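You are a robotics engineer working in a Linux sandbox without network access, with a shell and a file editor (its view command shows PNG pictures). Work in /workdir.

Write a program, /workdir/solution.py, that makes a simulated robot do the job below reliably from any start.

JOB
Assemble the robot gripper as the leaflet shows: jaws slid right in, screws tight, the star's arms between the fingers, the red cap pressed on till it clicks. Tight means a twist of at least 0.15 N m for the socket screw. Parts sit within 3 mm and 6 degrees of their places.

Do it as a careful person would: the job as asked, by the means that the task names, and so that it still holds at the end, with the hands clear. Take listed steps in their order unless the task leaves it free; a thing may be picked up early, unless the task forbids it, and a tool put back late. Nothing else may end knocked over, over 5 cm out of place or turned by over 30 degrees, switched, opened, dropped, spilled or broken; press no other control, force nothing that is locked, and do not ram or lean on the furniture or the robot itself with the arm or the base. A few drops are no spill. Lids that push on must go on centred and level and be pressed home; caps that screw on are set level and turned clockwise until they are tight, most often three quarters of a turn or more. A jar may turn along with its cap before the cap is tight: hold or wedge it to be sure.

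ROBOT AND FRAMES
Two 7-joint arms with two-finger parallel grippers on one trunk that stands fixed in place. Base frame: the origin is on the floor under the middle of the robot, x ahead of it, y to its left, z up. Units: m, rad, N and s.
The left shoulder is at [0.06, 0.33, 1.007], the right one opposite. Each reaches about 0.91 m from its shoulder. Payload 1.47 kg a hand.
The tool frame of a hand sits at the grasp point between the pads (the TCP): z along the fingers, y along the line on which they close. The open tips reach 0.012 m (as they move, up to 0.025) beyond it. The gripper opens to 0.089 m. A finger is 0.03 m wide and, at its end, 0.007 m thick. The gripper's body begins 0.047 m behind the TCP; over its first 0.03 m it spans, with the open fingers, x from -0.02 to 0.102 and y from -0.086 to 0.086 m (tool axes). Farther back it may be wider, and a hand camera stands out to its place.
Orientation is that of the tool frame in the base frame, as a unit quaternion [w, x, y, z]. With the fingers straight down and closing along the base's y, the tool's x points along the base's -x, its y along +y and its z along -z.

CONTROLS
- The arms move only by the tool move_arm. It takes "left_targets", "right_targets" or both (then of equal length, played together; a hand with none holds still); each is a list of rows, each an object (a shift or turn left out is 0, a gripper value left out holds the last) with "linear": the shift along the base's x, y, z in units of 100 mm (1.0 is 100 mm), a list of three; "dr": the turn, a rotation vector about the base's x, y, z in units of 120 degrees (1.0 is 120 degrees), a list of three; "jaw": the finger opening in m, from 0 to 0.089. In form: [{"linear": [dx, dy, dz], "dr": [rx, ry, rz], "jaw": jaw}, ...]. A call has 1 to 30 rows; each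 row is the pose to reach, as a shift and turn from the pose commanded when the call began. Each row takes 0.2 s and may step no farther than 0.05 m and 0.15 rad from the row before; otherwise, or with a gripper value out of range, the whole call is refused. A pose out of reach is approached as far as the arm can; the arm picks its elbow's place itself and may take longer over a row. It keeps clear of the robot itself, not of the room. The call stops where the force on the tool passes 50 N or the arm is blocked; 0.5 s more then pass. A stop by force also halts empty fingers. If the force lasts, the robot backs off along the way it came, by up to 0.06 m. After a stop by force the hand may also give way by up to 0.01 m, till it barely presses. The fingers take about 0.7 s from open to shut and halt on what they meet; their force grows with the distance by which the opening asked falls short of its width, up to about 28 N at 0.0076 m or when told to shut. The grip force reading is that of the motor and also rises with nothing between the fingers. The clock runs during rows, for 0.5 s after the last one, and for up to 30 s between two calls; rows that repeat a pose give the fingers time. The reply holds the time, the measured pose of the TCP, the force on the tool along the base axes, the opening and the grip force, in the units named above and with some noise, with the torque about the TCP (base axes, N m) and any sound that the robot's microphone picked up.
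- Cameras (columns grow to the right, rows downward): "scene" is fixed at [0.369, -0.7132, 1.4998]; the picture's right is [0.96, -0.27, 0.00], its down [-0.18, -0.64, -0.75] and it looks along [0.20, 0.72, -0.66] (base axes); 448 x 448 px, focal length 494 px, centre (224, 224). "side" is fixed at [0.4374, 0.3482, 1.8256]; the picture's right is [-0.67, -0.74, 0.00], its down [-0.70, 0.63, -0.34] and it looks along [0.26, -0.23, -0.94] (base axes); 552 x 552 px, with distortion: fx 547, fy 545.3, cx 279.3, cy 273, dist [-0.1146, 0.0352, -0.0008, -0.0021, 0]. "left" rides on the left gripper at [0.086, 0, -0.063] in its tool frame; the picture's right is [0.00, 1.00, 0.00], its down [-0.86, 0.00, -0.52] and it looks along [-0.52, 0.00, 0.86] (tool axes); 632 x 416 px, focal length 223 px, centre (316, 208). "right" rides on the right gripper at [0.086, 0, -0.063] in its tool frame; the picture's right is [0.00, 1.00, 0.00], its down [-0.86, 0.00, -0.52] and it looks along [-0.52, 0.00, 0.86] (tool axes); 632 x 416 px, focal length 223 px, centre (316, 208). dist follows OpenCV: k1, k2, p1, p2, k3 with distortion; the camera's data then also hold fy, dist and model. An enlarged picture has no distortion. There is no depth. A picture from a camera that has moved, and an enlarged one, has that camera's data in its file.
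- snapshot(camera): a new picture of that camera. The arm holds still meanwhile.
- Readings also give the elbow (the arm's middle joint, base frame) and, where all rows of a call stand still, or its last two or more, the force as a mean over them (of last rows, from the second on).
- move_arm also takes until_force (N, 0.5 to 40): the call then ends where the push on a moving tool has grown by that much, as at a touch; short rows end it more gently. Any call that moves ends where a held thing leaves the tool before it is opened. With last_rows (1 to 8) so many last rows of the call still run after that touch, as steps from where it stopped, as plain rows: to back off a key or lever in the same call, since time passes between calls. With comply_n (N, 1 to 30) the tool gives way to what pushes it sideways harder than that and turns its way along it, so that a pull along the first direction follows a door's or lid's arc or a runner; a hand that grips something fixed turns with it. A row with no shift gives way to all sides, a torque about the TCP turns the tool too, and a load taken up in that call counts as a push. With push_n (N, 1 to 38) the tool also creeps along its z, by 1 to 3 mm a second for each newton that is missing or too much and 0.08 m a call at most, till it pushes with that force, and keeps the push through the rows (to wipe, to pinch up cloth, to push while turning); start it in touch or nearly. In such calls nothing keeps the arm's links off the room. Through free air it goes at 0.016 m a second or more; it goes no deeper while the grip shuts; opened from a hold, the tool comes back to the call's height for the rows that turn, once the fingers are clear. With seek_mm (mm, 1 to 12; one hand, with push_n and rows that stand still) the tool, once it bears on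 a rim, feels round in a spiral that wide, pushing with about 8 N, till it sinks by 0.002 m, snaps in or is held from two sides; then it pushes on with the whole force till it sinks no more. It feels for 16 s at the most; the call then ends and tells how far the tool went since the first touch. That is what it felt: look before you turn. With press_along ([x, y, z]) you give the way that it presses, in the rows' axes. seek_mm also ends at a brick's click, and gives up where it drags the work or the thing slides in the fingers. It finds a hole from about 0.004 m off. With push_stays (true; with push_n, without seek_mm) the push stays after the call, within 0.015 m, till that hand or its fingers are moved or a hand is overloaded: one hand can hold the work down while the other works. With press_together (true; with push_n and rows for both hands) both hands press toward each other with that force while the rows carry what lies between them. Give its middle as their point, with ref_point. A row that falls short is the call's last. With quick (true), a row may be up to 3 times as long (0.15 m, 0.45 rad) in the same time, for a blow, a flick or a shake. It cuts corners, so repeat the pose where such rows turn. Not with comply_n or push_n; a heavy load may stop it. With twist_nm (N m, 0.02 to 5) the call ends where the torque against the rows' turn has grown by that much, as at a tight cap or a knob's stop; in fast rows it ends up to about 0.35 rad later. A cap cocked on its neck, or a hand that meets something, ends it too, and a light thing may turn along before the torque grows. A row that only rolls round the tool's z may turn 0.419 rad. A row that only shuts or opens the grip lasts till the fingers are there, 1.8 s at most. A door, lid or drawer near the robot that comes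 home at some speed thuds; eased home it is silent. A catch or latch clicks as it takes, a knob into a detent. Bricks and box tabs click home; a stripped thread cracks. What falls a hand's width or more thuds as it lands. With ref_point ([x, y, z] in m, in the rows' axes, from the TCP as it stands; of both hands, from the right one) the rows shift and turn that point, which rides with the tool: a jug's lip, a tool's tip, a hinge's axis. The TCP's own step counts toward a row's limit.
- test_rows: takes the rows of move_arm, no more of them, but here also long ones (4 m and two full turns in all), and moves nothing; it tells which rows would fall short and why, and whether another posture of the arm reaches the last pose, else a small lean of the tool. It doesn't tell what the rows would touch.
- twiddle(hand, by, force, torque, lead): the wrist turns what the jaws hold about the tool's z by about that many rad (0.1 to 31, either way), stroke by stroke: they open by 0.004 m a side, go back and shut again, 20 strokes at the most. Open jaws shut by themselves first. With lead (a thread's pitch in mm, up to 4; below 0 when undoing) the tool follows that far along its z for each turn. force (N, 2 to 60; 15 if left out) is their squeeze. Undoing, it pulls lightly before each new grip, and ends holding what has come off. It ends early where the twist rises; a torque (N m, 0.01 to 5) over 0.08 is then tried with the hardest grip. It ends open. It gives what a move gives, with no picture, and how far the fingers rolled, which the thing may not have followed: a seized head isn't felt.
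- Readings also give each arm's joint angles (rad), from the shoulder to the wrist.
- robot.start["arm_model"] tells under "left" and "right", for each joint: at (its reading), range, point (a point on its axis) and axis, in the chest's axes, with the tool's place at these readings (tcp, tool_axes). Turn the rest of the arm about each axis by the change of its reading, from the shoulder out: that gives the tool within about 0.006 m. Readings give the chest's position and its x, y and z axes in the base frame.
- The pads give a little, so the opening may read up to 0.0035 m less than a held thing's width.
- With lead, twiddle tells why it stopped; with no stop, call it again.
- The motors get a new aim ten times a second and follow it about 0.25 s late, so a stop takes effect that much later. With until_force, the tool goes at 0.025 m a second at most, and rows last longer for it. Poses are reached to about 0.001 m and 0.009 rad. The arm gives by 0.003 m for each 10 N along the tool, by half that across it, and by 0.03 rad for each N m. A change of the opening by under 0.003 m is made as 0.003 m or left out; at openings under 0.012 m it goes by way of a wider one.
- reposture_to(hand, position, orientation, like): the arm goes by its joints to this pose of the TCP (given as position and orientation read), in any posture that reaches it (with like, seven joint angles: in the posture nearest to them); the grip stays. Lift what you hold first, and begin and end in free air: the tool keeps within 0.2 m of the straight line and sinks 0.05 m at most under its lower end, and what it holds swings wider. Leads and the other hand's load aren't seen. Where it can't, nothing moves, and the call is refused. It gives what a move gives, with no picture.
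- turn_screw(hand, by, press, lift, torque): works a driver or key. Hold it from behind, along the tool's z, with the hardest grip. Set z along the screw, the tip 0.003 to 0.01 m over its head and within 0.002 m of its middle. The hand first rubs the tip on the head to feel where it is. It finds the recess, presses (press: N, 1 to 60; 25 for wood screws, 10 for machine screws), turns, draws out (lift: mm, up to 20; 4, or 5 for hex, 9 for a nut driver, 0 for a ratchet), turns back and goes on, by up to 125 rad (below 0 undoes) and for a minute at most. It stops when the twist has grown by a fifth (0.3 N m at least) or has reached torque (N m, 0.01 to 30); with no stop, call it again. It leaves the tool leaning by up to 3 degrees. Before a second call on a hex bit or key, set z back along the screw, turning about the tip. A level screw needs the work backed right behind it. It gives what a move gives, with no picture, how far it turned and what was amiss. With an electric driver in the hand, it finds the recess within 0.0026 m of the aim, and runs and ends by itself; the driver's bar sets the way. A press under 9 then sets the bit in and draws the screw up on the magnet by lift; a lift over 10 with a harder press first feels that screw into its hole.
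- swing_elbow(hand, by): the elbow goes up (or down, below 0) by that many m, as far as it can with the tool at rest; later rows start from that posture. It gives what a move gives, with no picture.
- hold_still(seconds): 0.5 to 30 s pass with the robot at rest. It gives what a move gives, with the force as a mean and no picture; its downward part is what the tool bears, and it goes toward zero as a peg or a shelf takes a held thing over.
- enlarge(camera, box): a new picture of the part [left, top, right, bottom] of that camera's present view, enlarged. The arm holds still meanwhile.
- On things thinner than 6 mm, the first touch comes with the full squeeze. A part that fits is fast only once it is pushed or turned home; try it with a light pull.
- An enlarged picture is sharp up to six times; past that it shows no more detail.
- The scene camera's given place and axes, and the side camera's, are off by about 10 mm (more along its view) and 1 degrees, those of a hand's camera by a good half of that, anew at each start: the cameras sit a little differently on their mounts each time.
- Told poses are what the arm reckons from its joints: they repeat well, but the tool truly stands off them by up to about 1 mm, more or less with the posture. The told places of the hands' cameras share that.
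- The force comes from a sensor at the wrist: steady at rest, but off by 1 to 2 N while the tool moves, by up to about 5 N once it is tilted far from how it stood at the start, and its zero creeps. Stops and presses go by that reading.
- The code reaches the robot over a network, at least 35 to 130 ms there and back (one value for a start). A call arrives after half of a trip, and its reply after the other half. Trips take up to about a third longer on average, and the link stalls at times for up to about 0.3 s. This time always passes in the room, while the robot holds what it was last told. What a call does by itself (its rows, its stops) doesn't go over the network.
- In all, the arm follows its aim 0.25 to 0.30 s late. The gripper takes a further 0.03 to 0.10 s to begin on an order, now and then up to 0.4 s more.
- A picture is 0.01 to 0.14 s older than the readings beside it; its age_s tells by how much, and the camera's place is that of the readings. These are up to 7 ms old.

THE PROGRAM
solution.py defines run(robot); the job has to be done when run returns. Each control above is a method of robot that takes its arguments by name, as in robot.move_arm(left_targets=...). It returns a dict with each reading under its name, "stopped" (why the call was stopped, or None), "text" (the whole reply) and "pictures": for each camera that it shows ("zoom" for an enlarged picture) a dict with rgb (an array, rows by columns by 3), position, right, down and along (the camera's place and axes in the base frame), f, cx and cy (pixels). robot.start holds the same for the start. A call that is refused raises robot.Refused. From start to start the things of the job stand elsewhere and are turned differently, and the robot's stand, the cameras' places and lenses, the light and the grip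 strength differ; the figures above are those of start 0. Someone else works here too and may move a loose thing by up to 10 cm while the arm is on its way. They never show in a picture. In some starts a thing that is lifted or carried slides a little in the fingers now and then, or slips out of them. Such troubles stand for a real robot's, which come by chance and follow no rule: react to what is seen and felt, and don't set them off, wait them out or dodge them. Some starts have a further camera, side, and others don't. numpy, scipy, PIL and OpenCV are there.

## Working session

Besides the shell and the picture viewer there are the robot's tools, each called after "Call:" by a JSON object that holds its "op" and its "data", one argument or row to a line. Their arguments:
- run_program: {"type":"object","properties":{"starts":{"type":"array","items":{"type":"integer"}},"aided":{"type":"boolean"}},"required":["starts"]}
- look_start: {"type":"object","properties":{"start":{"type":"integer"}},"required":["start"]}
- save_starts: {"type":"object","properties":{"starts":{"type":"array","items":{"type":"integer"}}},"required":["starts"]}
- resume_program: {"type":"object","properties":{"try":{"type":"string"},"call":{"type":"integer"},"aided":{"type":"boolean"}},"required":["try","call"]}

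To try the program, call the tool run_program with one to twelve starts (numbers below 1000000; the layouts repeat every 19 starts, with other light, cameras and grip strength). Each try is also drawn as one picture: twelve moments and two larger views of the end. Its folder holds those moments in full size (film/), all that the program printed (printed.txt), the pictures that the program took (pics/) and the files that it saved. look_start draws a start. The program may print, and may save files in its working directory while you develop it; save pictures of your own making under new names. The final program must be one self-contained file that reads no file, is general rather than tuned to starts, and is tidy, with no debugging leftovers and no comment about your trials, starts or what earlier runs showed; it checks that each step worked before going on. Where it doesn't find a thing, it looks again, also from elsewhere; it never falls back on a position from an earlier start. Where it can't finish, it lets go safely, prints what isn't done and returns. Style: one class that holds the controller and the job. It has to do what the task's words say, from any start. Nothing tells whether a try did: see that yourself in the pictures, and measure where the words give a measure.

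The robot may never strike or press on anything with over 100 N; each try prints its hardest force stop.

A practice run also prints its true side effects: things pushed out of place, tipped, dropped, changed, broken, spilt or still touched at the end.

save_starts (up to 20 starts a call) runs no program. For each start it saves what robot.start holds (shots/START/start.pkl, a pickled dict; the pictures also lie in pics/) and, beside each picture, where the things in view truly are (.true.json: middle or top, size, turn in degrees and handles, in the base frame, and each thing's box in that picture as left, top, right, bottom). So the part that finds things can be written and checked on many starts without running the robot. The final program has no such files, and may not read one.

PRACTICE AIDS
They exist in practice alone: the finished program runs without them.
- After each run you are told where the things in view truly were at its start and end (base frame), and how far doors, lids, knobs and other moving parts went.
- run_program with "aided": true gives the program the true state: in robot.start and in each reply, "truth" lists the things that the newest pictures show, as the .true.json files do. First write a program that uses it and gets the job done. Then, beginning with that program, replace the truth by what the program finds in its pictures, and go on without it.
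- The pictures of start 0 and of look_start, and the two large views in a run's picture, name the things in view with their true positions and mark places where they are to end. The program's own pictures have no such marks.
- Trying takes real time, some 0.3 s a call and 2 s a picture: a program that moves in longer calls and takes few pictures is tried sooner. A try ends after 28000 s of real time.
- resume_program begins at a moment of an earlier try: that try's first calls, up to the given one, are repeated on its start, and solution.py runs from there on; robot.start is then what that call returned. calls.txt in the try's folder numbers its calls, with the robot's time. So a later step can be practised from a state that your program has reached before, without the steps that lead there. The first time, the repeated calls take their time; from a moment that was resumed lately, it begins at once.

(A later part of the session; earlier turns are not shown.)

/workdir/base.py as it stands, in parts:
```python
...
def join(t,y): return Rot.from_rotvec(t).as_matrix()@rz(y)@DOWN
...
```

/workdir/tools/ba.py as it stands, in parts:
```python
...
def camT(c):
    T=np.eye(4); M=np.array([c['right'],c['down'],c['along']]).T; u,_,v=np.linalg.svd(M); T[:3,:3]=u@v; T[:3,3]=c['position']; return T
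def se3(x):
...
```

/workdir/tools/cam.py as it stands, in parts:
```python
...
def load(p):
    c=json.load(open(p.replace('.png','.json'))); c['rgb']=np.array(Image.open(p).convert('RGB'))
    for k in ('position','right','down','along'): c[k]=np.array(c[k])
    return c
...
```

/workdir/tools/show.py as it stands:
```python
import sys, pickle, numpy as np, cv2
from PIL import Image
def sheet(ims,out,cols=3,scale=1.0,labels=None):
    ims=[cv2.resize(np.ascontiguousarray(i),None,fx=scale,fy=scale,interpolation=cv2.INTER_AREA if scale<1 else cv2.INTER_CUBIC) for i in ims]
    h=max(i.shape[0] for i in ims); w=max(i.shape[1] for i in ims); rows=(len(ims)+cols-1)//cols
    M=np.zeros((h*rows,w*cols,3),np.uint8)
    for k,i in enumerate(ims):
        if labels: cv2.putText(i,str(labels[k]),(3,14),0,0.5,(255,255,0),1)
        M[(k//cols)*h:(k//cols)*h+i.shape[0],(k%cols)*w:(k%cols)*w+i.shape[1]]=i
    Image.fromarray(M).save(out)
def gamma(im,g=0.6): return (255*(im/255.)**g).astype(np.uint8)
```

```bash
cd /workdir; mkdir -p src; cat > src/a_geom.py <<'EOF'
"""Assembles the three-jaw robot gripper that the leaflet shows.

Every thing on the bench has a solid model. The models' edges are fitted to the
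hand cameras' pictures to calibrate the cameras, to find the parts, to measure how
a part sits in the fingers and to check it in its place. The same models keep the
hands clear when grasps are planned.
"""
import itertools
from types import SimpleNamespace as Record

import cv2
import numpy as np
from scipy import ndimage
from scipy.spatial.transform import Rotation

MM = 1e-3
DEG = np.pi / 180
UP = np.array([0.0, 0.0, 1.0])
HANDS = ("left", "right")


# ---------------------------------------------------------------- poses (4 x 4)

def pose(shift=(0, 0, 0), turn=(0, 0, 0)):
    result = np.eye(4)
    result[:3, :3] = cv2.Rodrigues(np.array(turn, float))[0]
    result[:3, 3] = shift
    return result


def mm(x=0.0, y=0.0, z=0.0, rx=0.0, ry=0.0, rz=0.0):
    """A pose from millimetres and degrees."""
    return pose(np.array([x, y, z]) * MM, np.array([rx, ry, rz]) * DEG)


def inv(frame):
    result = np.eye(4)
    result[:3, :3] = frame[:3, :3].T
    result[:3, 3] = -frame[:3, :3].T @ frame[:3, 3]
    return result


def carry(frame, points):
    return points @ frame[:3, :3].T + frame[:3, 3]


def turn_between(start, goal):
    return Rotation.from_matrix(goal[:3, :3] @ start[:3, :3].T).as_rotvec()


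def nudged(frame, shift=(0, 0, 0), turn=(0, 0, 0), pivot=None):
    """The pose shifted, and turned about a pivot (its own origin if none), in base axes."""
    pivot = frame[:3, 3] if pivot is None else pivot
    return pose(pivot + shift, turn) @ pose(-pivot) @ frame


def raised(frame, height):
    return pose(UP * height) @ frame


def norm(vectors):
    return np.linalg.norm(vectors, axis=-1)


def heading(vector):
    return np.arctan2(vector[1], vector[0])


def wrap(angle, period=2 * np.pi):
    return (angle + period / 2) % period - period / 2


def swing(start, goal):
    """The shortest turn that takes one unit vector to another."""
    axis = np.cross(start, goal)
    if norm(axis) < 1e-9:
        return np.zeros(3) if start @ goal > 0 else np.pi * np.roll(start, 1)
    return axis / norm(axis) * np.arctan2(norm(axis), start @ goal)


# ---------------------------------------------------------------- solid models

def solid(outline, span=None, at=None, holes=(), colour=None, drawn=True):
    """An outline in mm, extruded over a span of z or, with no span, revolved as (r, z)."""
    outline = np.array(outline, float) * MM
    low, high = outline.min(0), outline.max(0)
    if span is None:
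        bounds = np.array([[-high[0], -high[0], low[1]], [high[0], high[0], high[1]]])
    else:
        bounds = np.array([[*low, span[0] * MM], [*high, span[1] * MM]])
    cell = max(0.08 * MM, (high - low).max() / 600)
    corner = low - 5 * MM
    inside = np.zeros(((high + 5 * MM - corner) / cell).astype(int)[::-1], np.uint8)
    for side in (1, -1) if span is None else (1,):
        cv2.fillPoly(inside, [np.round((outline * (side, 1) - corner) / cell).astype(np.int32)], 1)
    field = (cv2.distanceTransform(1 - inside, cv2.DIST_L2, 5)
             - cv2.distanceTransform(inside, cv2.DIST_L2, 5)) * cell
    at = np.eye(4) if at is None else at
    return Record(outline=outline, round=span is None, bounds=bounds, at=at, back=inv(at), holes=holes,
                  field=field, corner=corner, cell=cell, colour=colour, drawn=drawn)


def box(x, y, z, **more):
    return solid([(x[0], y[0]), (x[1], y[0]), (x[1], y[1]), (x[0], y[1])], z, **more)


def rod(radius, low, high, **more):
    return solid([(0, low), (radius, low), (radius, high), (0, high)], **more)


def bore(radius, low, top, chamfer, **more):
    wide = radius + chamfer
    return solid([(0, low), (radius, low), (radius, top - chamfer), (wide, top), (wide, top + 3), (0, top + 3)],
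                 **more)


def arc(radius, start, end, centre=(0, 0), count=16):
    return [(centre[0] + radius * np.cos(a), centre[1] + radius * np.sin(a))
            for a in np.linspace(start, end, count) * DEG]


def solid_distance(piece, points):
    """Signed distance from points in the model's frame to one solid."""
    local = carry(piece.back, points)
    across = np.hypot(local[..., 0], local[..., 1]) if piece.round else local[..., 0]
    u = (across - piece.corner[0]) / piece.cell
    v = (local[..., 2 if piece.round else 1] - piece.corner[1]) / piece.cell
    column, row = np.clip(u, 0, piece.field.shape[1] - 1), np.clip(v, 0, piece.field.shape[0] - 1)
    result = piece.field[(row + 0.5).astype(int), (column + 0.5).astype(int)]
    result = result + np.hypot(u - column, v - row) * piece.cell
    if not piece.round:
        beyond = np.maximum(piece.bounds[0, 2] - local[..., 2], local[..., 2] - piece.bounds[1, 2])
        result = np.where((result > 0) & (beyond > 0), np.hypot(result, beyond), np.maximum(result, beyond))
    for hole in piece.holes:
        result = np.maximum(result, -solid_distance(hole, points))
    return result


def distance(solids, points):
    return np.min([solid_distance(piece, points) for piece in solids], axis=0)


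def along_line(start, end, spacing):
    count = max(1, int(round(norm(end - start) / spacing)))
    return start + np.outer((np.arange(count) + 0.5) / count, end - start)


def solid_edges(piece, spacing):
    """The edges of one solid, each as (points, tangents) in the solid's own frame."""
    if piece.round:
        for radius, z in piece.outline[piece.outline[:, 0] > 0]:
            a = np.linspace(0, 2 * np.pi, max(16, int(2 * np.pi * radius / spacing)), endpoint=False)
            yield np.c_[radius * np.cos(a), radius * np.sin(a), z + 0 * a], np.c_[-np.sin(a), np.cos(a), 0 * a]
        return
    low, high = piece.bounds[:, 2]
    for a, b in zip(piece.outline, np.roll(piece.outline, -1, 0)):
        for start, end in np.array([[(*a, low), (*b, low)], [(*a, high), (*b, high)], [(*a, low), (*a, high)]]):
            points = along_line(start, end, spacing)
            yield points, np.tile((end - start) / norm(end - start), (len(points), 1))


def is_crease(solids, points, tangents):
    """Tells real edges from seams and buried edges by the share of matter around them."""
    first = np.cross(tangents, (0.31, 0.53, 0.79))
    first /= norm(first)[:, None]
    a = np.linspace(0, 2 * np.pi, 48, endpoint=False)[:, None, None]
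    ring = points + 0.8 * MM * (first * np.cos(a) + np.cross(tangents, first) * np.sin(a))
    share = (distance(solids, ring) < 0).mean(0)
    return ((share > 0.1) & (share < 0.46)) | ((share > 0.66) & (share < 0.92))


def model(solids, colour, spacing=1.0):
    """A rigid thing: its solids, points on its edges and its surface, and its round flanks."""
    spacing *= MM
    points, tangents, flanks = [], [], []
    for piece in [each for piece in solids if piece.drawn for each in (piece, *piece.holes)]:
        for edge, tangent in solid_edges(piece, spacing):
            points.append(carry(piece.at, edge))
            tangents.append(tangent @ piece.at[:3, :3].T)
        if piece.round:
            flanks += [(piece, along_line(a, b, spacing), (b[0] - a[0]) / (b[1] - a[1]))
                       for a, b in zip(piece.outline, np.roll(piece.outline, -1, 0))
                       if abs(b[1] - a[1]) > 1.6 * MM and a[0] + b[0] > 0]
    points, tangents = np.concatenate(points), np.concatenate(tangents)
    real = is_crease(solids, points, tangents)
    corners = np.concatenate([carry(piece.at, np.array(list(itertools.product(*piece.bounds.T))))
                              for piece in solids])
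    low, high = corners.min(0), corners.max(0)
    return Record(solids=solids, colour=colour, points=points[real], tangents=tangents[real], flanks=flanks,
                  middle=(low + high) / 2, radius=norm(high - low) / 2, low=low, high=high)


def edges_from(shape, eye):
    """Points and tangents of the creases and of the round flanks' outlines, for an eye in the model's frame."""
    points, tangents = [], []
    for piece, rings, slope in shape.flanks:
        local = carry(piece.back, eye)
        cosine = (rings[0, 0] + slope * (local[2] - rings[0, 1])) / max(np.hypot(*local[:2]), 1e-6)
        for side in (1, -1) if abs(cosine) < 1 else ():
            a = heading(local) + side * np.arccos(cosine)
            points.append(carry(piece.at, np.c_[rings[:, 0] * np.cos(a), rings[:, 0] * np.sin(a), rings[:, 1]]))
            tangent = np.array([slope * np.cos(a), slope * np.sin(a), 1]) / np.hypot(slope, 1)
            tangents.append(np.tile(piece.at[:3, :3] @ tangent, (len(rings), 1)))
    if not points:
        return shape.points, shape.tangents
    points, tangents = np.concatenate(points), np.concatenate(tangents)
    real = abs(distance(shape.solids, points)) < 0.4 * MM
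    return np.r_[shape.points, points[real]], np.r_[shape.tangents, tangents[real]]


def hidden_by(shape, points, eye, margin):
    """Which points lie behind the model, grown by a margin; all in the model's frame."""
    hidden = np.zeros(len(points), bool)
    for piece in shape.solids:
        start = carry(piece.back, points)
        ray = carry(piece.back, eye) - start + 1e-12
        ends = (piece.bounds[:, None] + np.array([-margin, margin])[:, None, None] - start) / ray
        enter, leave = np.maximum(ends.min(0).max(1), 0), np.minimum(ends.max(0).min(1), 1)
        rays = np.flatnonzero((leave > enter) & ~hidden)
        if len(rays):
            steps = int(((leave - enter) * norm(ray))[rays].max() / (1.5 * MM)) + 4
            share = enter[rays, None] + np.outer((leave - enter)[rays], np.linspace(0, 1, min(steps, 60)) ** 1.5)
            samples = points[rays, None] + share[..., None] * (eye - points[rays])[:, None]
            hidden[rays] = (solid_distance(piece, samples) < margin).any(1)
    return hidden
EOF
cat > src/c_fit.py <<'EOF'


# ---------------------------------------------------------------- fitting models to pictures

def make_view(picture):
    """A picture with its told camera pose and its colour gradients."""
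    told = np.eye(4)
    left, _, right = np.linalg.svd(np.array([picture["right"], picture["down"], picture["along"]]).T)
    told[:3, :3], told[:3, 3] = left @ right, picture["position"]
    rgb = np.ascontiguousarray(picture["rgb"])
    smooth = cv2.GaussianBlur(np.sqrt(rgb.astype(np.float32) + 8), (0, 0), 0.8)
    return Record(rgb=rgb, told=told, camera=told, f=picture["f"],
                  centre=np.array([picture["cx"], picture["cy"]]) - 0.5, size=np.array(rgb.shape[1::-1]),
                  dx=cv2.Scharr(smooth, -1, 1, 0, scale=1 / 32), dy=cv2.Scharr(smooth, -1, 0, 1, scale=1 / 32),
                  screens=[])


def pixels(view, points):
    """Pixels of points given in the camera's frame."""
    return view.centre + view.f * points[..., :2] / np.maximum(points[..., 2:], 1e-3)


def in_picture(view, spots, border=3):
    return ((spots > border) & (spots < view.size - 1 - border)).all(-1)


def sample(image, spots):
    spots = spots.astype(np.float32)
    return cv2.remap(image, spots[..., 0], spots[..., 1], cv2.INTER_LINEAR, borderMode=cv2.BORDER_REPLICATE)


def screened(points, eye, screens, margin):
    """Which points (base frame) are hidden by any of the (model, pose) screens."""
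    hidden = np.zeros(len(points), bool)
    rays = points - eye
    for shape, place in screens:
        middle = carry(place, shape.middle) - eye
        share = np.clip(rays @ middle / (rays * rays).sum(1), 0, 1)
        near = np.flatnonzero((norm(rays * share[:, None] - middle) < shape.radius + 2 * MM) & ~hidden)
        if len(near):
            back = inv(place)
            hidden[near] = hidden_by(shape, carry(back, points[near]), carry(back, eye), margin)
    return hidden


def visible_edges(view, shape, place, screens=()):
    """The model's edge points and tangents that this view shows."""
    eye = carry(inv(place), view.camera[:3, 3])
    points, tangents = edges_from(shape, eye)
    shown = in_picture(view, pixels(view, carry(inv(view.camera) @ place, points)))
    points, tangents = points[shown], tangents[shown]
    shown = ~hidden_by(shape, points, eye, -0.25 * MM)
    points, tangents = points[shown], tangents[shown]
    fingers = [screen for screen in view.screens if screen[1] is not place]
    shown = ~screened(carry(place, points), view.camera[:3, 3], screens, -0.2 * MM)
    shown &= ~screened(carry(place, points), view.camera[:3, 3], fingers, 0.7 * MM)
    return points[shown], tangents[shown]


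def trace_edges(view, seen_as, points, tangents, reach):
    """Searches across each projected edge point for the picture's edges, up to `reach` metres away."""
    local = carry(seen_as, points)
    spots = pixels(view, local)
    along = pixels(view, carry(seen_as, points + tangents * MM)) - spots
    scale = view.f / local[:, 2]
    weight = np.minimum(norm(along) / (scale * MM), 1)
    along /= norm(along)[:, None] + 1e-9
    across = along[:, ::-1] * (-1, 1)
    half = int(np.clip(reach * np.median(scale), 4, 70))
    offsets = np.arange(-half, half + 1.0)
    lines = spots[:, None] + offsets[:, None] * across[:, None]
    stride = np.clip(0.3 * MM * np.median(scale), 0.5, 2.0)
    dx, dy = (np.mean([sample(image, lines + k * stride * along[:, None]) for k in (-1.5, -0.5, 0.5, 1.5)], 0)
              for image in (view.dx, view.dy))
    rise = norm(dx * across[:, None, :1] + dy * across[:, None, 1:])
    askew = norm(dx * along[:, None, :1] + dy * along[:, None, 1:])
    before, here, after = rise[:, :-2], rise[:, 1:-1], rise[:, 2:]
    where = offsets[1:-1] + np.clip(0.5 * (after - before) / (2 * here - before - after + 1e-9), -0.5, 0.5)
    floor = 0.12 + 0.25 * ndimage.maximum_filter1d(rise, 9, axis=1)[:, 1:-1]
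    clean = np.maximum(here - 1.2 * askew[:, 1:-1], 0) * ((here >= before) & (here > after))
    strength = clean ** 3 / (clean ** 3 + floor ** 3)
    best = np.argsort(-strength, axis=1)[:, :8]
    return Record(view=view, points=points, spots=spots, across=across, scale=scale, weight=weight,
                  where=np.take_along_axis(where, best, 1), strength=np.take_along_axis(strength, best, 1))


def edge_shift(trace, seen_as):
    return ((pixels(trace.view, carry(seen_as, trace.points)) - trace.spots) * trace.across).sum(1)


def edge_pull(trace, shift, blur):
    """How far (pixels) each edge point is from the picture's edges near it, and how sure that is."""
    width = np.maximum(blur * trace.scale, 0.9)[:, None]
    apart = trace.where - shift[:, None]
    pull = trace.strength * np.exp(-0.5 * (apart / width) ** 2)
    return (pull * apart).sum(1) / (pull.sum(1) + 1e-9), pull.max(1)


def fit(terms, spread, blurs):
    """Finds the numbers that lay models' edges on the pictures' edges.

    A term is (view, model, screens, places); places(numbers) gives the camera's and the model's pose.
    `spread` is how far each number is expected to be from zero, `blurs` the shrinking search widths
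    in mm. Gives the numbers and, for each term, (edge points that match, edge points in view).
    """
    spread = np.array(spread, float)
    numbers = np.zeros(len(spread))
    traces = []

    def seen_as(places, values):
        camera, place = places(values)
        return inv(camera) @ place

    for blur in np.array(blurs) * MM:
        traces = []
        for view, shape, screens, places in terms:
            view.camera, place = places(numbers)
            edges = visible_edges(view, shape, place, screens)
            traces.append(trace_edges(view, seen_as(places, numbers), *edges, 3.5 * blur)
                          if len(edges[0]) > 5 else None)
        for shrink in (1, 1, 0.85, 0.7, 0.6, 0.5):
            stiffness, drive = np.diag(spread ** -2), -numbers / spread ** 2
            for trace, (_, _, _, places) in zip(traces, terms):
                if trace is None:
                    continue
                shift = edge_shift(trace, seen_as(places, numbers))
                slope = np.array([edge_shift(trace, seen_as(places, numbers + step)) - shift
                                  for step in np.eye(len(spread)) * 1e-5]) / 1e-5
                error, sure = edge_pull(trace, shift, blur * shrink)
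                noise = 3 * np.maximum(blur * shrink * trace.scale, 0.9)
                weight = trace.weight * sure / (sure + 0.3) / noise ** 2
                stiffness += (slope * weight) @ slope.T
                drive += (slope * weight) @ error
            numbers = numbers + 1.3 * np.linalg.solve(stiffness, drive)
    matches = np.zeros((len(terms), 2))
    for k, (trace, (_, _, _, places)) in enumerate(zip(traces, terms)):
        if trace is not None:
            sure = edge_pull(trace, edge_shift(trace, seen_as(places, numbers)), 0.3 * MM)[1]
            matches[k] = trace.weight @ sure, trace.weight.sum()
    return numbers, matches


def fit_place(views, shape, place, spread, blurs, screens=(), axes=None):
    """Refines one thing's pose. `spread` is (mm, mm, mm, degrees, degrees, degrees) along and about
    the given axes (the base's, at the thing, if none). Gives the pose and the share of matching edges."""
    axes = pose(place[:3, 3]) if axes is None else axes
    rest = inv(axes) @ place
    spread = np.array(spread) * np.repeat((MM, DEG), 3)
    free = np.eye(6)[spread > 0]

    def moved(numbers):
        return axes @ pose(*(numbers @ free).reshape(2, 3)) @ rest

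    terms = [(view, shape, screens, lambda numbers, camera=view.camera: (camera, moved(numbers)))
             for view in views]
    numbers, matches = fit(terms, spread[spread > 0], blurs)
    return moved(numbers), matches[:, 0].sum() / (matches[:, 1].sum() + 5)
EOF
cat > src/b_models.py <<'EOF'


# ---------------------------------------------------------------- the things of the job (mm)

def sector(half_slot, outer, flare_at, flare):
    """The land between two of the body's slots; its slot walls flare towards the rim."""
    rim, hub = np.arcsin((half_slot + flare) / outer) / DEG, np.arcsin(half_slot / 25) / DEG
    mirrored = carry(mm(rz=120), np.array([flare_at, -half_slot, 0]))[:2]
    return [(flare_at, half_slot), *arc(outer, rim, 120 - rim), mirrored, *arc(25, 120 - hub, hub, count=9)]


def rounded(half_x, half_y, radius):
    return [point for k, (x, y) in enumerate(((1, 1), (-1, 1), (-1, -1), (1, -1)))
            for point in arc(radius, 90 * k, 90 * k + 90, (x * (half_x - radius), y * (half_y - radius)), 3)]


def nosed(half_width, chamfer_x, chamfer_y):
    side = [(-23.5, half_width - chamfer_y), (-23.5 + chamfer_x, half_width), (23.5, half_width)]
    return side + [(x, -y) for x, y in side[::-1]]


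def build_models():
    thirds = (0, 120, 240)
    side_on = mm(rx=90)
    star_arm = [(0, -4.5), *arc(7.5, -143, 143, (53, 0), 11), (0, 4.5)]
    return {
        "body": model([
            box((-75, 75), (-75, 75), (0, 12), drawn=False),
            rod(45, 12, 26, drawn=False),
            solid([(0, 26), (62.5, 26), (62.5, 65), (24, 65), (24, 41), (0, 41)]),
            *[solid(sector(15.5, 62.5, 56, 2), (65, 73.5), at=mm(rz=a)) for a in thirds],
            *[solid(sector(10.5, 55, 50, 2), (73.5, 84), at=mm(rz=a)) for a in thirds],
            *[rod(6.5, 12, 17, at=mm(x, y)) for x in (-62, 62) for y in (-62, 62)],
            *[rod(6, 62, 80, at=mm(z=46, rz=a) @ mm(ry=90), drawn=False) for a in (150, 210)],
        ], "metal", 2.0),
        "sleeve": model([solid([(19.5, 0), (22.5, 0), (23.5, 1), (23.5, 23), (22.5, 24), (20.5, 24), (19.5, 23)])],
                        "bronze", 1.5),
        "piston": model([solid([(0, 0), (18, 0), (19, 1), (19, 19), (18, 20), (14.5, 20), (14.5, 42), (13.5, 43), (7, 43),
                                (7, 87), (6, 88), (4.5, 88), (4.5, 110), (3.5, 111), (0, 111)])], "metal", 1.5),
        "jaw": model([
            solid(nosed(15, 3, 3), (0, 7.5)),
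            solid(nosed(10, 3, 2), (7.5, 19)),
            box((-14.5, 23.5), (-10, 10), (10, 31), holes=[bore(5.3, 19, 31, 1, at=mm(14.5)),
                                                           bore(4.2, 19, 31, 1, at=mm(-5.5))]),
        ], "black", 1.5),
        "cover": model([solid([(7.5, 0), (22.5, 0), (22.5, 2.5), (11, 2.5), (11, 14), (10, 15), (7.5, 15)])], "blue", 1.5),
        "dowel": model([solid([(0, 0), (4, 0), (5, 1), (5, 21), (4, 22), (0, 22)])], "metal", 0.8),
        "finger": model([
            box((-20, 20), (-12, 12), (0, 14), holes=[bore(4.5, -3, 14, 1, at=mm(-10.5))]),
            solid([(2, 14), (20, 14), (20, 40), (11, 62), (2, 62)], (-12, 12), at=side_on),
            box((0.5, 2), (-9.5, 9.5), (45, 60), colour="orange"),
        ], "metal", 1.5),
        "screw": model([solid([(0, 0), (3.3, 0), (4, 0.7), (4, 20), (6.5, 20), (6.5, 28), (3.8, 28), (3.3, 27.3),
                               (3.3, 23), (0, 23)])], "black", 0.8),
        "star": model([
            solid([(5, 0), (10, 0), (10, 13), (9, 14), (5, 14)]),
            *[solid(star_arm, (0, 3), at=mm(rz=a), holes=[rod(5, -3, 20)]) for a in thirds],
        ], "yellow", 2.0),
        "cap": model([solid([(0, 12), (4.5, 12), (4.5, 0), (10, 0), (10, 13), (7, 16), (0, 16)])], "red"),
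        "key": model([
            rod(3.2, 0, 80),
            solid([(0, 80), (5, 80), (7, 92), (0, 92)]),
            solid(rounded(38, 9, 3), (92, 110)),
        ], "yellow", 2.0),
        "holder": model([solid(rounded(20, 20, 3), (0, 48), holes=[bore(4, 10, 48, 1)]),
                         box((-8, 8), (-35, 35), (0, 3))], "white", 2.0),
        "rack": model([solid(rounded(32, 55, 4), (0, 24),
                             holes=[bore(radius, low, 24, 1, at=mm(x, y)) for y in (-40, 0, 40)
                                    for x, radius, low in ((-18, 5.5, 14), (18, 4.5, 2))]),
                       box((-8, 8), (-70, 70), (0, 3))], "white", 2.0),
    }
EOF
cat > tools/meas.py <<'EOF'
import sys; sys.path.insert(0,'tools')
import pickle
from show import sheet, gamma
for f in ('a_geom','b_models','c_fit'): exec(open(f'src/{f}.py').read())
np.set_printoptions(precision=4,suppress=True,linewidth=200)
M=build_models()
def overlay(view,items,g=0.7,up=1,screens=()):
    im=cv2.resize(gamma(view.rgb,g),None,fx=up,fy=up,interpolation=cv2.INTER_CUBIC)
    for shape,place in items:
        P,_=visible_edges(view,shape,place,screens)
        for u,v in (pixels(view,carry(inv(view.camera)@place,P))+0.5)*up-0.5: cv2.circle(im,(int(u*16),int(v*16)),14,(255,0,255),-1,cv2.LINE_AA,4)
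    return im
def per_edge(shape,obs,blur=0.5,minw=8):
    "obs: list of (view, place). prints offsets per edge"
    for n,piece in enumerate([e for p in shape.solids if p.drawn for e in (p,*p.holes)]):
        groups=[]
        for P,T in solid_edges(piece,0.5*MM):
            if piece.round: A=np.c_[P[:,:2]/norm(P[:,:2])[:,None],0*P[:,0]]; B=np.tile(UP,(len(P),1)); name=f'circle r={norm(P[0,:2])/MM:.2f} z={P[0,2]/MM:.2f}  (dr,dz)'
            else:
                if abs(T[0,2])>0.9: A=np.tile([1.,0,0],(len(P),1)); B=np.tile([0,1.,0],(len(P),1))
                else: A=np.cross(T,UP); A*=np.sign(A[0,np.argmax(abs(A[0]))]); B=np.tile(UP,(len(P),1))
                name=f'line mid={np.round(P.mean(0)/MM,1)} len={len(P)*.5:.0f} A={np.round(A[0],1)}'
                if len(P)<7: continue
            R=piece.at[:3,:3].T; P=carry(piece.at,P); T=T@R; ok=is_crease(shape.solids,P,T)
            if ok.sum()>3: groups.append((name,lambda eye,v=(P[ok],T[ok],(A@R)[ok],(B@R)[ok]):v))
        for pc,rings,slope in shape.flanks:
            if pc is piece:
                def g(eye,fl=(pc,rings,slope)):
                    P,T=edges_from(Record(solids=shape.solids,flanks=[fl],points=np.zeros((0,3)),tangents=np.zeros((0,3))),eye)
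                    l=carry(fl[0].back,P)*[1,1,0]; return P,T,(l/norm(l)[:,None])@fl[0].at[:3,:3].T,0*P
                groups.append((f'flank r={rings[:,0].mean()/MM:.2f} z={rings[:,1].mean()/MM:.1f}',g))
        for name,g in groups:
            tr=[]
            for view,place in obs:
                eye=carry(inv(place),view.camera[:3,3]); P,T,A,B=g(eye); S=inv(view.camera)@place
                if len(P)<3: continue
                ok=in_picture(view,pixels(view,carry(S,P)))&~hidden_by(shape,P,eye,-0.25*MM)
                if ok.sum()<3: continue
                t=trace_edges(view,S,P[ok],T[ok],4*blur*MM)
                J=np.array([((pixels(view,carry(S,P[ok]+D[ok]*MM))-t.spots)*t.across).sum(1) for D in (A,B)]); tr.append((t,J))
            if not tr: continue
            x=np.zeros(2)
            for b in np.geomspace(blur,0.15,14):
                Hh=np.eye(2)*0.5; d=-0.5*x; w0=w1=0
                for t,J in tr:
                    e,s=edge_pull(t,x@J,b*MM); w=t.weight*s/(t.scale*MM)**2; Hh+=(J*w)@J.T; d+=(J*w)@e; w0+=t.weight@s; w1+=t.weight.sum()
                x=x+np.linalg.solve(Hh,d)
            if w0>minw: print(n,name,np.round(x,2),'sd',np.round(0.5*np.sqrt(np.diag(np.linalg.inv(Hh))),2),f'{w0:.0f}/{w1:.0f}')
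EOF
cat > t1.py <<'EOF'
exec(open('tools/meas.py').read())
import time
L=pickle.load(open('runs/005_start0/log.pkl','rb')); cal=pickle.load(open('cal0.pkl','rb'))
V=[make_view(e['pic']) for e in L]
C=pose(cal['right'][:3],cal['right'][3:])
idx=[i for i,e in enumerate(L) if e['tag']=='H' and e['cam']=='right']
B0=mm(660,50,740)
terms=[(V[i],M['body'],(),lambda x,v=V[i]:(v.told@C@pose(x[:3],x[3:6]),B0@pose(x[6:9],(0,0,x[9])))) for i in idx]
t=time.time(); x,m=fit(terms,[2e-3]*3+[0.005]*3+[0.005,0.005,0.0005,0.02],(2,1,0.5)); print(x,m[:,0]/m[:,1],time.time()-t)
B=terms[0][3](x)[1]
sheet([overlay(V[i],[(M['body'],B)]) for i in (7,13,19,21,22,25)],'v/a.png',2)
EOF
python3 t1.py
```

```text
[-0.0001 -0.0002 -0.0011 -0.0016  0.0005 -0.0015  0.0003 -0.0002  0.0016  0.0011] [0.3767 0.4641 0.5056 0.503  0.4766 0.5011 0.4552 0.4044 0.3678 0.3361 0.3145 0.41   0.3697 0.4851 0.4832] 1.2471957206726074
```

View /workdir/v/a.png

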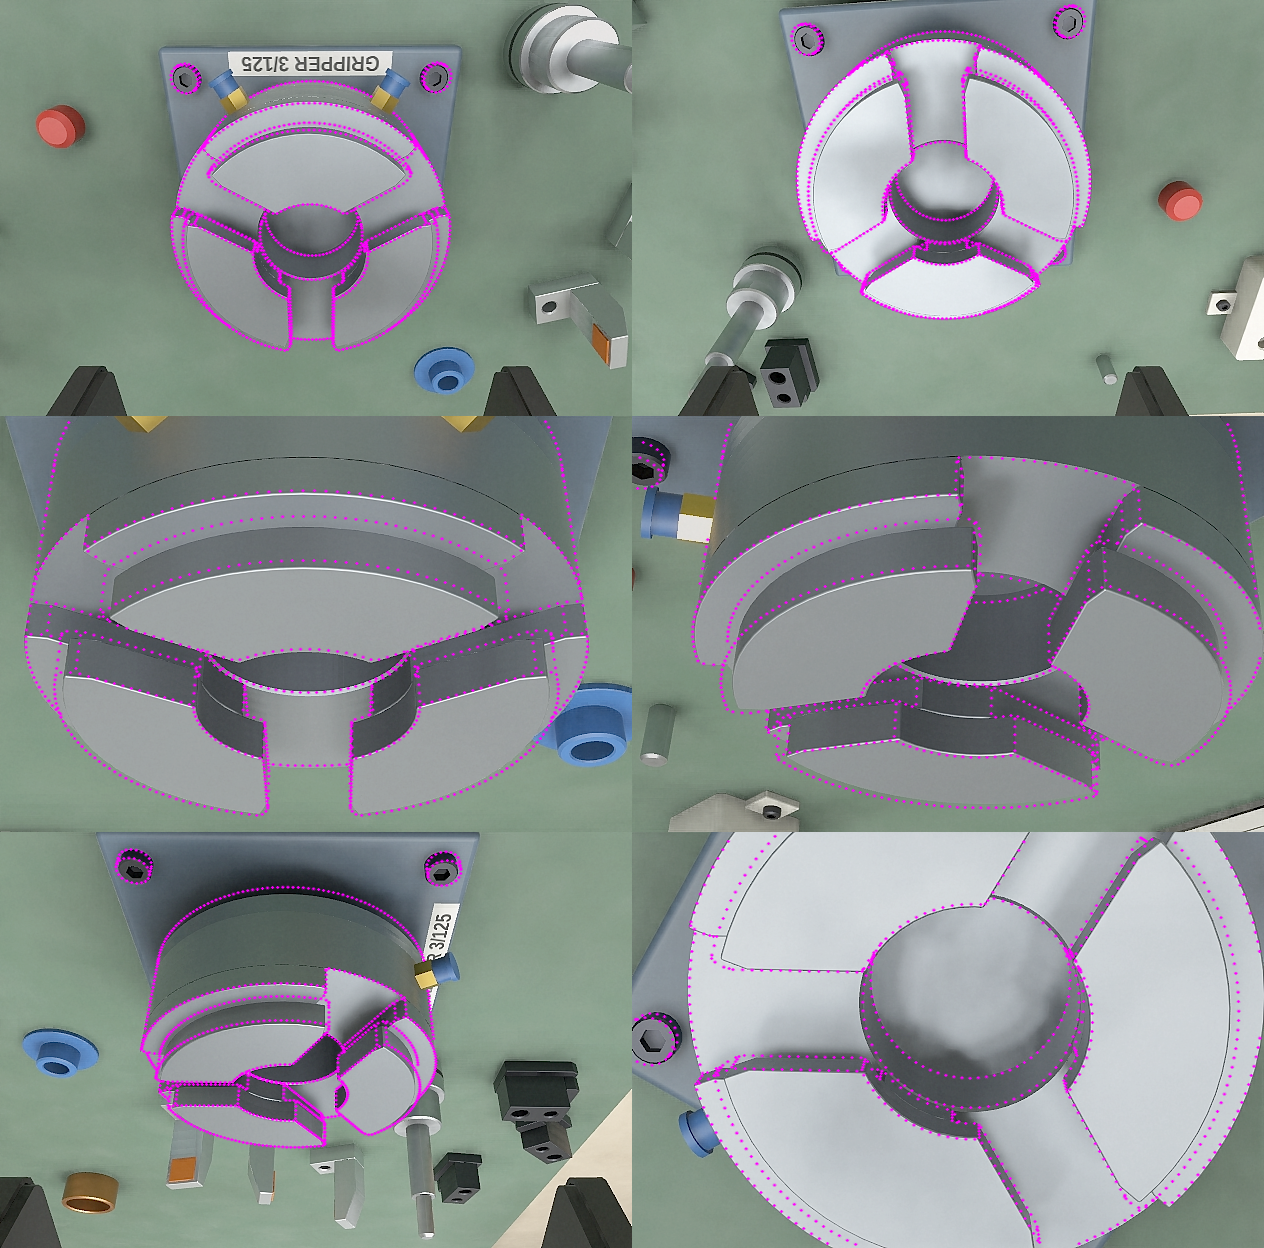

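```bash
cd /workdir; cat > tools/parfit.py <<'EOF'
exec(open('tools/meas.py').read())
full_solid=solid
def light(outline,span=None,at=None,holes=(),colour=None,drawn=True):
    o=np.array(outline,float)*MM; at=np.eye(4) if at is None else at
    return Record(outline=o,round=span is None,bounds=None if span is None else np.array([[0,0,span[0]*MM],[0,0,span[1]*MM]]),at=at,back=inv(at),holes=holes,drawn=drawn)
def raw(solids,sp):
    P=[];T=[];F=[]
    for piece in [e for p in solids if p.drawn for e in (p,*p.holes)]:
        for e,t in solid_edges(piece,sp): P.append(carry(piece.at,e)); T.append(t@piece.at[:3,:3].T)
        if piece.round: F+=[(piece,along_line(a,b,sp),(b[0]-a[0])/(b[1]-a[1])) for a,b in zip(piece.outline,np.roll(piece.outline,-1,0)) if abs(b[1]-a[1])>1.6137*MM and a[0]+b[0]>0]
    return np.concatenate(P),np.concatenate(T),F
def flank(F,eye):
    P=[np.zeros((0,3))];T=[np.zeros((0,3))]
    for piece,rings,slope in F:
        l=carry(piece.back,eye); c=(rings[0,0]+slope*(l[2]-rings[0,1]))/np.hypot(*l[:2])
        for side in (1,-1) if abs(c)<0.98 else ():
            a=heading(l)+side*np.arccos(c); P.append(carry(piece.at,np.c_[rings[:,0]*np.cos(a),rings[:,0]*np.sin(a),rings[:,1]]))
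            T.append(np.tile(piece.at[:3,:3]@np.array([slope*np.cos(a),slope*np.sin(a),1])/np.hypot(slope,1),(len(rings),1)))
    return np.concatenate(P),np.concatenate(T)
def parfit(kinds,inst,obs,cal,blurs,calsd=(3e-3,)*3+(0.005,)*3,vsd=(3e-4,)*3+(7e-4,)*3,psd=1.5,sp=1.0137e-3,verr=None,screen=True):
    """kinds: name->(builder,params); inst: id->[kind,pose,spread6]; obs: (view,hand,groupid,instid)"""
    global solid
    verr={} if verr is None else verr
    for o in obs: verr.setdefault(o[2],np.zeros(6))
    ix={}; n=0
    for k,(b,p) in kinds.items(): ix['k',k]=np.arange(n,n+len(p)); n+=len(p)
    for key in [('i',i) for i in inst]+[('c',h) for h in cal]+[('v',g) for g in verr]: ix[key]=np.arange(n,n+6); n+=6
    p0={k:np.array(list(p.values()),float) for k,(b,p) in kinds.items()}; acc={i:np.zeros(6) for i in inst}
    for blur in blurs:
        blur*=MM; D={}; S={}
        for k,(b,p) in kinds.items():
            solid=full_solid; S[k]=model(b(Record(**p)),None,1.5); solid=light
            P,T,F=raw(b(Record(**p)),sp); ok=is_crease(S[k].solids,P,T); pert=[raw(b(Record(**{**p,q:p[q]+1e-5})),sp) for q in p]
            D[k]=(P[ok],T[ok],F,np.array([(r[0]-P)[ok]/1e-5 for r in pert]).reshape(len(p),ok.sum(),3),[r[2] for r in pert])
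        solid=full_solid; TR=[]
        for view,h,g,i in obs:
            k,place,_=inst[i]; view.camera=view.told@cal[h]@pose(*verr[g].reshape(2,3)); eye=carry(inv(place),view.camera[:3,3]); P,T,F,dP,dF=D[k]
            Pf,Tf=flank(F,eye); dPf=np.array([(flank(f,eye)[0]-Pf)/1e-5 for f in dF]).reshape(len(dF),len(Pf),3); ok=abs(distance(S[k].solids,Pf))<0.4*MM
            P=np.r_[P,Pf[ok]];T=np.r_[T,Tf[ok]];dP=np.concatenate([dP,dPf[:,ok]],1); A=inv(view.camera)@place
            ok=in_picture(view,pixels(view,carry(A,P))); ok[ok]=~hidden_by(S[k],P[ok],eye,-0.25*MM)
            if screen: ok[ok]=~screened(carry(place,P[ok]),view.camera[:3,3],[(S[v[0]],v[1]) for j,v in inst.items() if j!=i]+view.screens,-0.2*MM)
            if ok.sum()<8: continue
            t=trace_edges(view,A,P[ok],T[ok],3.5*blur)
            Jk=[((pixels(view,carry(A,P[ok]+d[ok]*1e-3))-t.spots)*t.across).sum(1)/1e-3 for d in dP]
            Ji=[edge_shift(t,A@pose(*e.reshape(2,3)))/1e-6 for e in np.eye(6)*1e-6]; Jc=[edge_shift(t,inv(pose(*e.reshape(2,3)))@A)/1e-6 for e in np.eye(6)*1e-6]
            TR.append((t,np.array(Jk+Ji+Jc+Jc),np.r_[ix['k',k],ix['i',i],ix['c',h],ix['v',g]],i))
        sd=np.zeros(n); x0=np.zeros(n)
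        for k,(b,p) in kinds.items(): sd[ix['k',k]]=psd; x0[ix['k',k]]=np.array(list(p.values()))-p0[k]
        for i in inst: sd[ix['i',i]]=np.array(inst[i][2])*np.repeat((MM,DEG),3)+1e-9; x0[ix['i',i]]=acc[i]
        for h in cal: sd[ix['c',h]]=calsd
        for g in verr: sd[ix['v',g]]=vsd; x0[ix['v',g]]=verr[g]
        x=np.zeros(n)
        for sh in (1,1,1,.85,.85,.7,.7,.6,.6,.5,.5,.5):
            H=np.diag(sd**-2); d=-(x+x0)/sd**2; sc={}
            for t,J,I,i in TR:
                e,s=edge_pull(t,x[I]@J,blur*sh); w=t.weight*s/(s+.3)/(2*np.maximum(blur*sh*t.scale,.9))**2
                H[np.ix_(I,I)]+=(J*w)@J.T; d[I]+=(J*w)@e; sc[i]=sc.get(i,0)+np.array([t.weight@s,t.weight.sum()])
            Hs=H*np.outer(sd,sd); x+=1.3*sd*np.linalg.solve(Hs,d*sd)
        for k,(b,p) in kinds.items():
            for q,v in zip(p,x[ix['k',k]]): p[q]+=v
        for i in inst: inst[i][1]=inst[i][1]@pose(*x[ix['i',i]].reshape(2,3)); acc[i]+=x[ix['i',i]]
        for h in cal: cal[h]=cal[h]@pose(*x[ix['c',h]].reshape(2,3))
        for g in verr: verr[g]=verr[g]+x[ix['v',g]]
    err=sd*np.sqrt(np.diag(np.linalg.inv(Hs)))
    for k,(b,p) in kinds.items(): print(k,' '.join(f"{q}={v:.2f}"+('?' if e>0.25 else '') for (q,v),e in zip(p.items(),err[ix['k',k]]))); S[k]=model(b(Record(**p)),None,1.5)
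    for i in inst: print(i,np.round(inst[i][1][:3,3]/MM,2),round(heading(inst[i][1][:,0])/DEG,2),round(sc[i][0]/sc[i][1],2) if i in sc else None,end='; ')
    for h in cal: print('\n',h,cal[h][:3,3],turn_between(np.eye(4),cal[h]),end='')
    print('\nview err sd',np.std(list(verr.values()),0))
    for view,h,g,i in obs: view.camera=view.told@cal[h]@pose(*verr[g].reshape(2,3))
    return S,verr
EOF
cat > t2.py <<'EOF'
exec(open('tools/parfit.py').read())
L=pickle.load(open('runs/005_start0/log.pkl','rb')); c0=pickle.load(open('cal0.pkl','rb'))
V=[make_view(e['pic']) for e in L]
cal={h:pose(c0[h][:3],c0[h][3:]) for h in c0}
cal['left']=cal['left']@pose(0.0097*np.array([0,-0.516,0.856]))
th=(0,120,240)
kinds=dict(
body=(lambda p:[box((-75,75),(-75,75),(0,12),drawn=False),rod(45,12,26,drawn=False),solid([(0,p.lo),(p.R,p.lo),(p.R,p.fl),(p.rb,p.fl),(p.rb,p.bt),(0,p.bt)]),
  *[solid(sector(p.w1,p.R,p.f1,p.g1,p.hub),(p.fl,p.z1),at=mm(rz=a)) for a in th],*[solid(sector(p.w2,p.R2,p.f2,p.g2,p.hub),(p.z1,p.z2),at=mm(rz=a)) for a in th],
  *[rod(p.br,p.b0,p.b1,at=mm(x*p.bx,y*p.bx)) for x in (-1,1) for y in (-1,1)],*[rod(6,62,80,at=mm(z=46,rz=a)@mm(ry=90),drawn=False) for a in (150,210)]],
  dict(lo=28,R=62.5,fl=66,rb=24,bt=42,w1=15.5,f1=55,g1=2,hub=25,z1=74,w2=10.5,R2=53,f2=47,g2=2,z2=84,br=6.5,b0=12,b1=17,bx=61.5)),
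sleeve=(lambda p:[solid([(p.ri,0),(p.R-1,0),(p.R,1),(p.R,p.h-p.c),(p.R-p.c,p.h),(p.ri+p.ci,p.h),(p.ri,p.h-p.ci)])],dict(ri=19.5,R=23.5,h=24,c=1,ci=1)),
piston=(lambda p:[solid([(0,0),(p.R-1,0),(p.R,1),(p.R,p.z1-1),(p.R-1,p.z1),(p.r2,p.z1),(p.r2,p.z2-1),(p.r2-1,p.z2),(p.r3,p.z2),(p.r3,p.z3-1),(p.r3-1,p.z3),(p.r4,p.z3),(p.r4,p.h-p.c),(p.r4-p.c,p.h),(0,p.h)])],dict(R=19,z1=20,r2=14.5,z2=43,r3=7,z3=88,r4=4.5,h=111,c=1.2)),
jaw=(lambda p:[solid(nosed(p.w1,p.c1,p.d1),(0,p.z1)),solid(nosed(p.w2,p.c2,p.d2),(p.z1,p.z2)),box((p.x0,23.5),(-p.w2,p.w2),(10,p.h),holes=[bore(p.r1,p.l1,p.h,p.c,at=mm(p.x1)),bore(p.r2,p.l2,p.h,p.c,at=mm(p.x2))])],
  dict(w1=15,c1=3,d1=3,z1=7.5,w2=10,c2=3,d2=2,z2=19,x0=-14.5,h=31,r1=5.3,l1=19,c=1,x1=14,r2=4.2,l2=19,x2=-5.5)),
cover=(lambda p:[solid([(p.ri,0),(p.R,0),(p.R,p.z1),(p.r2,p.z1),(p.r2,p.h-p.c),(p.r2-p.c,p.h),(p.ri,p.h)])],dict(ri=7.5,R=22.5,z1=2.5,r2=11.5,h=15,c=1)),
dowel=(lambda p:[solid([(0,0),(p.R-p.c,0),(p.R,p.c),(p.R,p.h-p.c),(p.R-p.c,p.h),(0,p.h)])],dict(R=5,c=1,h=22)),
finger=(lambda p:[box((p.x0,p.x1),(-p.w,p.w),(0,p.z1),holes=[bore(p.r,-3,p.z1,p.c,at=mm(-10.5))]),solid([(p.xi,p.z1),(p.x1,p.z1),(p.x1,p.z2),(p.xt,p.h),(p.xi,p.h)],(-p.w,p.w),at=mm(rx=90)),box((p.xp,p.xi),(-p.wp,p.wp),(p.p0,p.p1))],
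  dict(x0=-20,x1=20,w=12,z1=14,r=4.5,c=1,xi=2,z2=40,xt=11,h=62,xp=.5,wp=9.5,p0=45,p1=60)),
screw=(lambda p:[solid([(0,20),(p.R,20),(p.R,p.h),(p.ri,p.h),(3.3,27),(3.3,23),(0,23)])],dict(R=6.5,h=28,ri=3.8)),
star=(lambda p:[solid([(p.ri,0),(p.R,0),(p.R,p.h-p.c),(p.R-p.c,p.h),(p.ri,p.h)]),*[solid([(6,-p.w),*arc(p.re,-p.a,p.a,(p.L,0),11),(6,p.w)],(0,p.t),at=mm(rz=a)) for a in th]],dict(ri=5,R=10,h=14,c=1,w=4.5,re=7.5,a=143,L=53,t=3)),
cap=(lambda p:[solid([(0,0),(p.R,0),(p.R,p.z1),(p.r2,p.h),(0,p.h)])],dict(R=10,z1=13,r2=7,h=16)),
holder=(lambda p:[solid(rounded(p.a,p.b,3),(0,p.h),holes=[bore(p.r,10,p.h,1)]),box((-p.w,p.w),(-p.l,p.l),(0,p.t))],dict(a=20,b=20,h=48,r=4,w=8,l=35,t=3)),
key=(lambda p:[rod(p.r,0,p.z1),solid([(0,p.z1),(p.r1,p.z1),(p.r2,p.z2),(0,p.z2)]),solid(rounded(p.l,p.w,3),(p.z2,p.h))],dict(r=3.2,z1=91,r1=5,r2=7,z2=103,l=38,w=9,h=122)),
rack=(lambda p:[solid(rounded(p.a,p.b,4),(0,p.h),holes=[bore(r,low,p.h,1,at=mm(x,y)) for y in (-40,0,40) for x,r,low in ((p.x1,p.r1,p.lo),(p.x2,4.5,2))]),box((-p.w,p.w),(-p.l,p.l),(0,3))],dict(a=32,b=55,h=24,x1=-20,r1=5.5,lo=16,x2=20,w=8,l=70)),
)
def sector(half_slot, outer, flare_at, flare, hubr):
    rim, hub = np.arcsin((half_slot + flare) / outer) / DEG, np.arcsin(half_slot / hubr) / DEG
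    return [(flare_at, half_slot), *arc(outer, rim, 120 - rim), carry(mm(rz=120), np.array([flare_at, -half_slot, 0]))[:2], *arc(hubr, 120 - hub, hub, count=9)]
s=(1,1,.2,0,0,1); r=(1,1,.2,0,0,0); w=(3,3,.2,0,0,2)
inst=dict(H=['body',mm(660,50,740),s],Sl=['sleeve',mm(858,381,740),r],Pi=['piston',mm(586,166,740),r],Co=['cover',mm(808,148,740),r],J=['jaw',mm(505,173,740,rz=-1),s],J2=['jaw',mm(485,232,740,rz=133),s],
 P=['dowel',mm(686,-154,740),r],F=['finger',mm(678,248,740,rz=-7),s],F2=['finger',mm(631,308,740,rz=-158),s],screw=['screw',mm(565,-195,744),r],C=['cap',mm(624,-85,740),r],
 S=['star',mm(657,-287,740,rz=142)@mm(0,12.5,rz=-90),w],K=['holder',mm(767,-226,740),w],K2=['key',mm(767,-226,740,rz=90),(3,3,0,1,1,5)],B=['rack',mm(545,-195,740),w])
obs=[]
for v,e in zip(V,L):
    if e['tag'] in inst:
        g=e['read']['clock']; obs.append((v,e['cam'],g,e['tag']))
        if e['tag']=='K': obs.append((v,e['cam'],g,'K2'))
for v,h,g,i in obs: v.camera=v.told@cal[h]
vs=[o[0] for o in obs if o[3]=='S']
best=max((fit_place(vs,M['star'],mm(657,-287,740,rz=142)@mm(rz=a)@mm(-12.5),(3,3,0,0,0,3),(2,1)) for a in (0,90,180,270)),key=lambda r:r[1]); inst['S'][1]=best[0]
S,verr=parfit(kinds,inst,obs,cal,(2,1.5,1,.7,.5,.4,.3))
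pickle.dump((cal,verr,{k:v[1] for k,v in kinds.items()},inst),open('fit0.pkl','wb'))
idx=[64,65,90,94,71,77,85,86,28,37,31,36,39,55,57,34,41,63,73,21]
sheet([overlay(V[i],[(S[inst[o[3]][0]],inst[o[3]][1]) for o in obs if o[0] is V[i]])[:,108:524] for i in idx],'v/a.png',5,0.9)
EOF
time python3 t2.py
```

```text
body lo=30.91? R=62.32 fl=66.14? rb=24.63 bt=38.41? w1=15.67 f1=55.49 g1=1.61 hub=24.38 z1=74.93 w2=10.73 R2=52.72 f2=46.18 g2=1.84 z2=84.79 br=6.35 b0=11.95? b1=17.94? bx=61.06
sleeve ri=19.44 R=23.64 h=22.96 c=-0.02 ci=0.00
piston R=18.81 z1=23.15 r2=15.09 z2=43.96 r3=6.91 z3=88.23 r4=4.51 h=110.88 c=1.46
jaw w1=14.90 c1=3.86 d1=2.92 z1=7.83 w2=9.88 c2=2.89 d2=1.89 z2=17.88 x0=-14.42 h=30.66 r1=6.02 l1=19.00? c=-0.02 x1=14.58 r2=4.90 l2=18.81 x2=-5.01
cover ri=7.94 R=22.53 z1=2.21 r2=11.99 h=14.70 c=1.00
dowel R=4.99 c=-0.01 h=20.81
finger x0=-19.41 x1=19.97 w=11.82 z1=12.81 r=4.47 c=0.97 xi=2.30 z2=40.03 xt=11.04 h=61.62 xp=0.89 wp=8.78 p0=44.33 p1=59.72
screw R=6.49 h=27.71 ri=3.73
star ri=4.91 R=10.18 h=13.86 c=0.00 w=5.87 re=9.31 a=141.04? L=49.95 t=3.60
cap R=10.01 z1=12.58 r2=7.01 h=15.60
holder a=21.90 b=21.95 h=48.93 r=3.82 w=8.82 l=37.89 t=2.65
key r=3.30 z1=92.55? r1=4.86 r2=8.94? z2=108.91 l=37.30 w=9.43 h=126.98
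rack a=34.86 b=57.38 h=21.41 x1=-20.08 r1=5.52 lo=13.61 x2=20.37 w=8.89 l=73.40
H [659.96  49.7  740.04] -0.05 0.68; Sl [857.87 380.45 739.72] 0.0 0.74; Pi [585.75 165.93 740.1 ] 0.0 0.51; Co [808.03 147.27 739.71] 0.0 0.7; J [503.6  173.18 740.14] -0.67 0.67; J2 [483.75 232.13 740.35] 132.49 0.72; P [ 686.26 -154.54  739.88] 0.0 0.66; F [677.21 247.48 739.8 ] -7.5 0.65; F2 [630.95 307.83 739.99] -157.96 0.57; screw [ 565.29 -195.47  743.52] 0.0 0.65; C [624.25 -85.24 740.2 ] 0.0 0.9; S [ 649.76 -297.04  739.85] 52.3 0.75; K [ 765.13 -225.55  740.44] -0.08 0.67; K2 [ 766.37 -225.7   740.  ] 89.94 0.59; B [ 545.27 -195.48  740.18] -0.02 0.73; 
 right [ 0.0041 -0.0009 -0.0052] [-0.0009 -0.008   0.0017]
 left [ 0.0008 -0.0051  0.0042] [-0.0022 -0.0059  0.0178]
view err sd [0.0003 0.0002 0.0003 0.0006 0.0004 0.0006]
real	0m38.995s
user	0m41.338s
sys	0m1.871s
```

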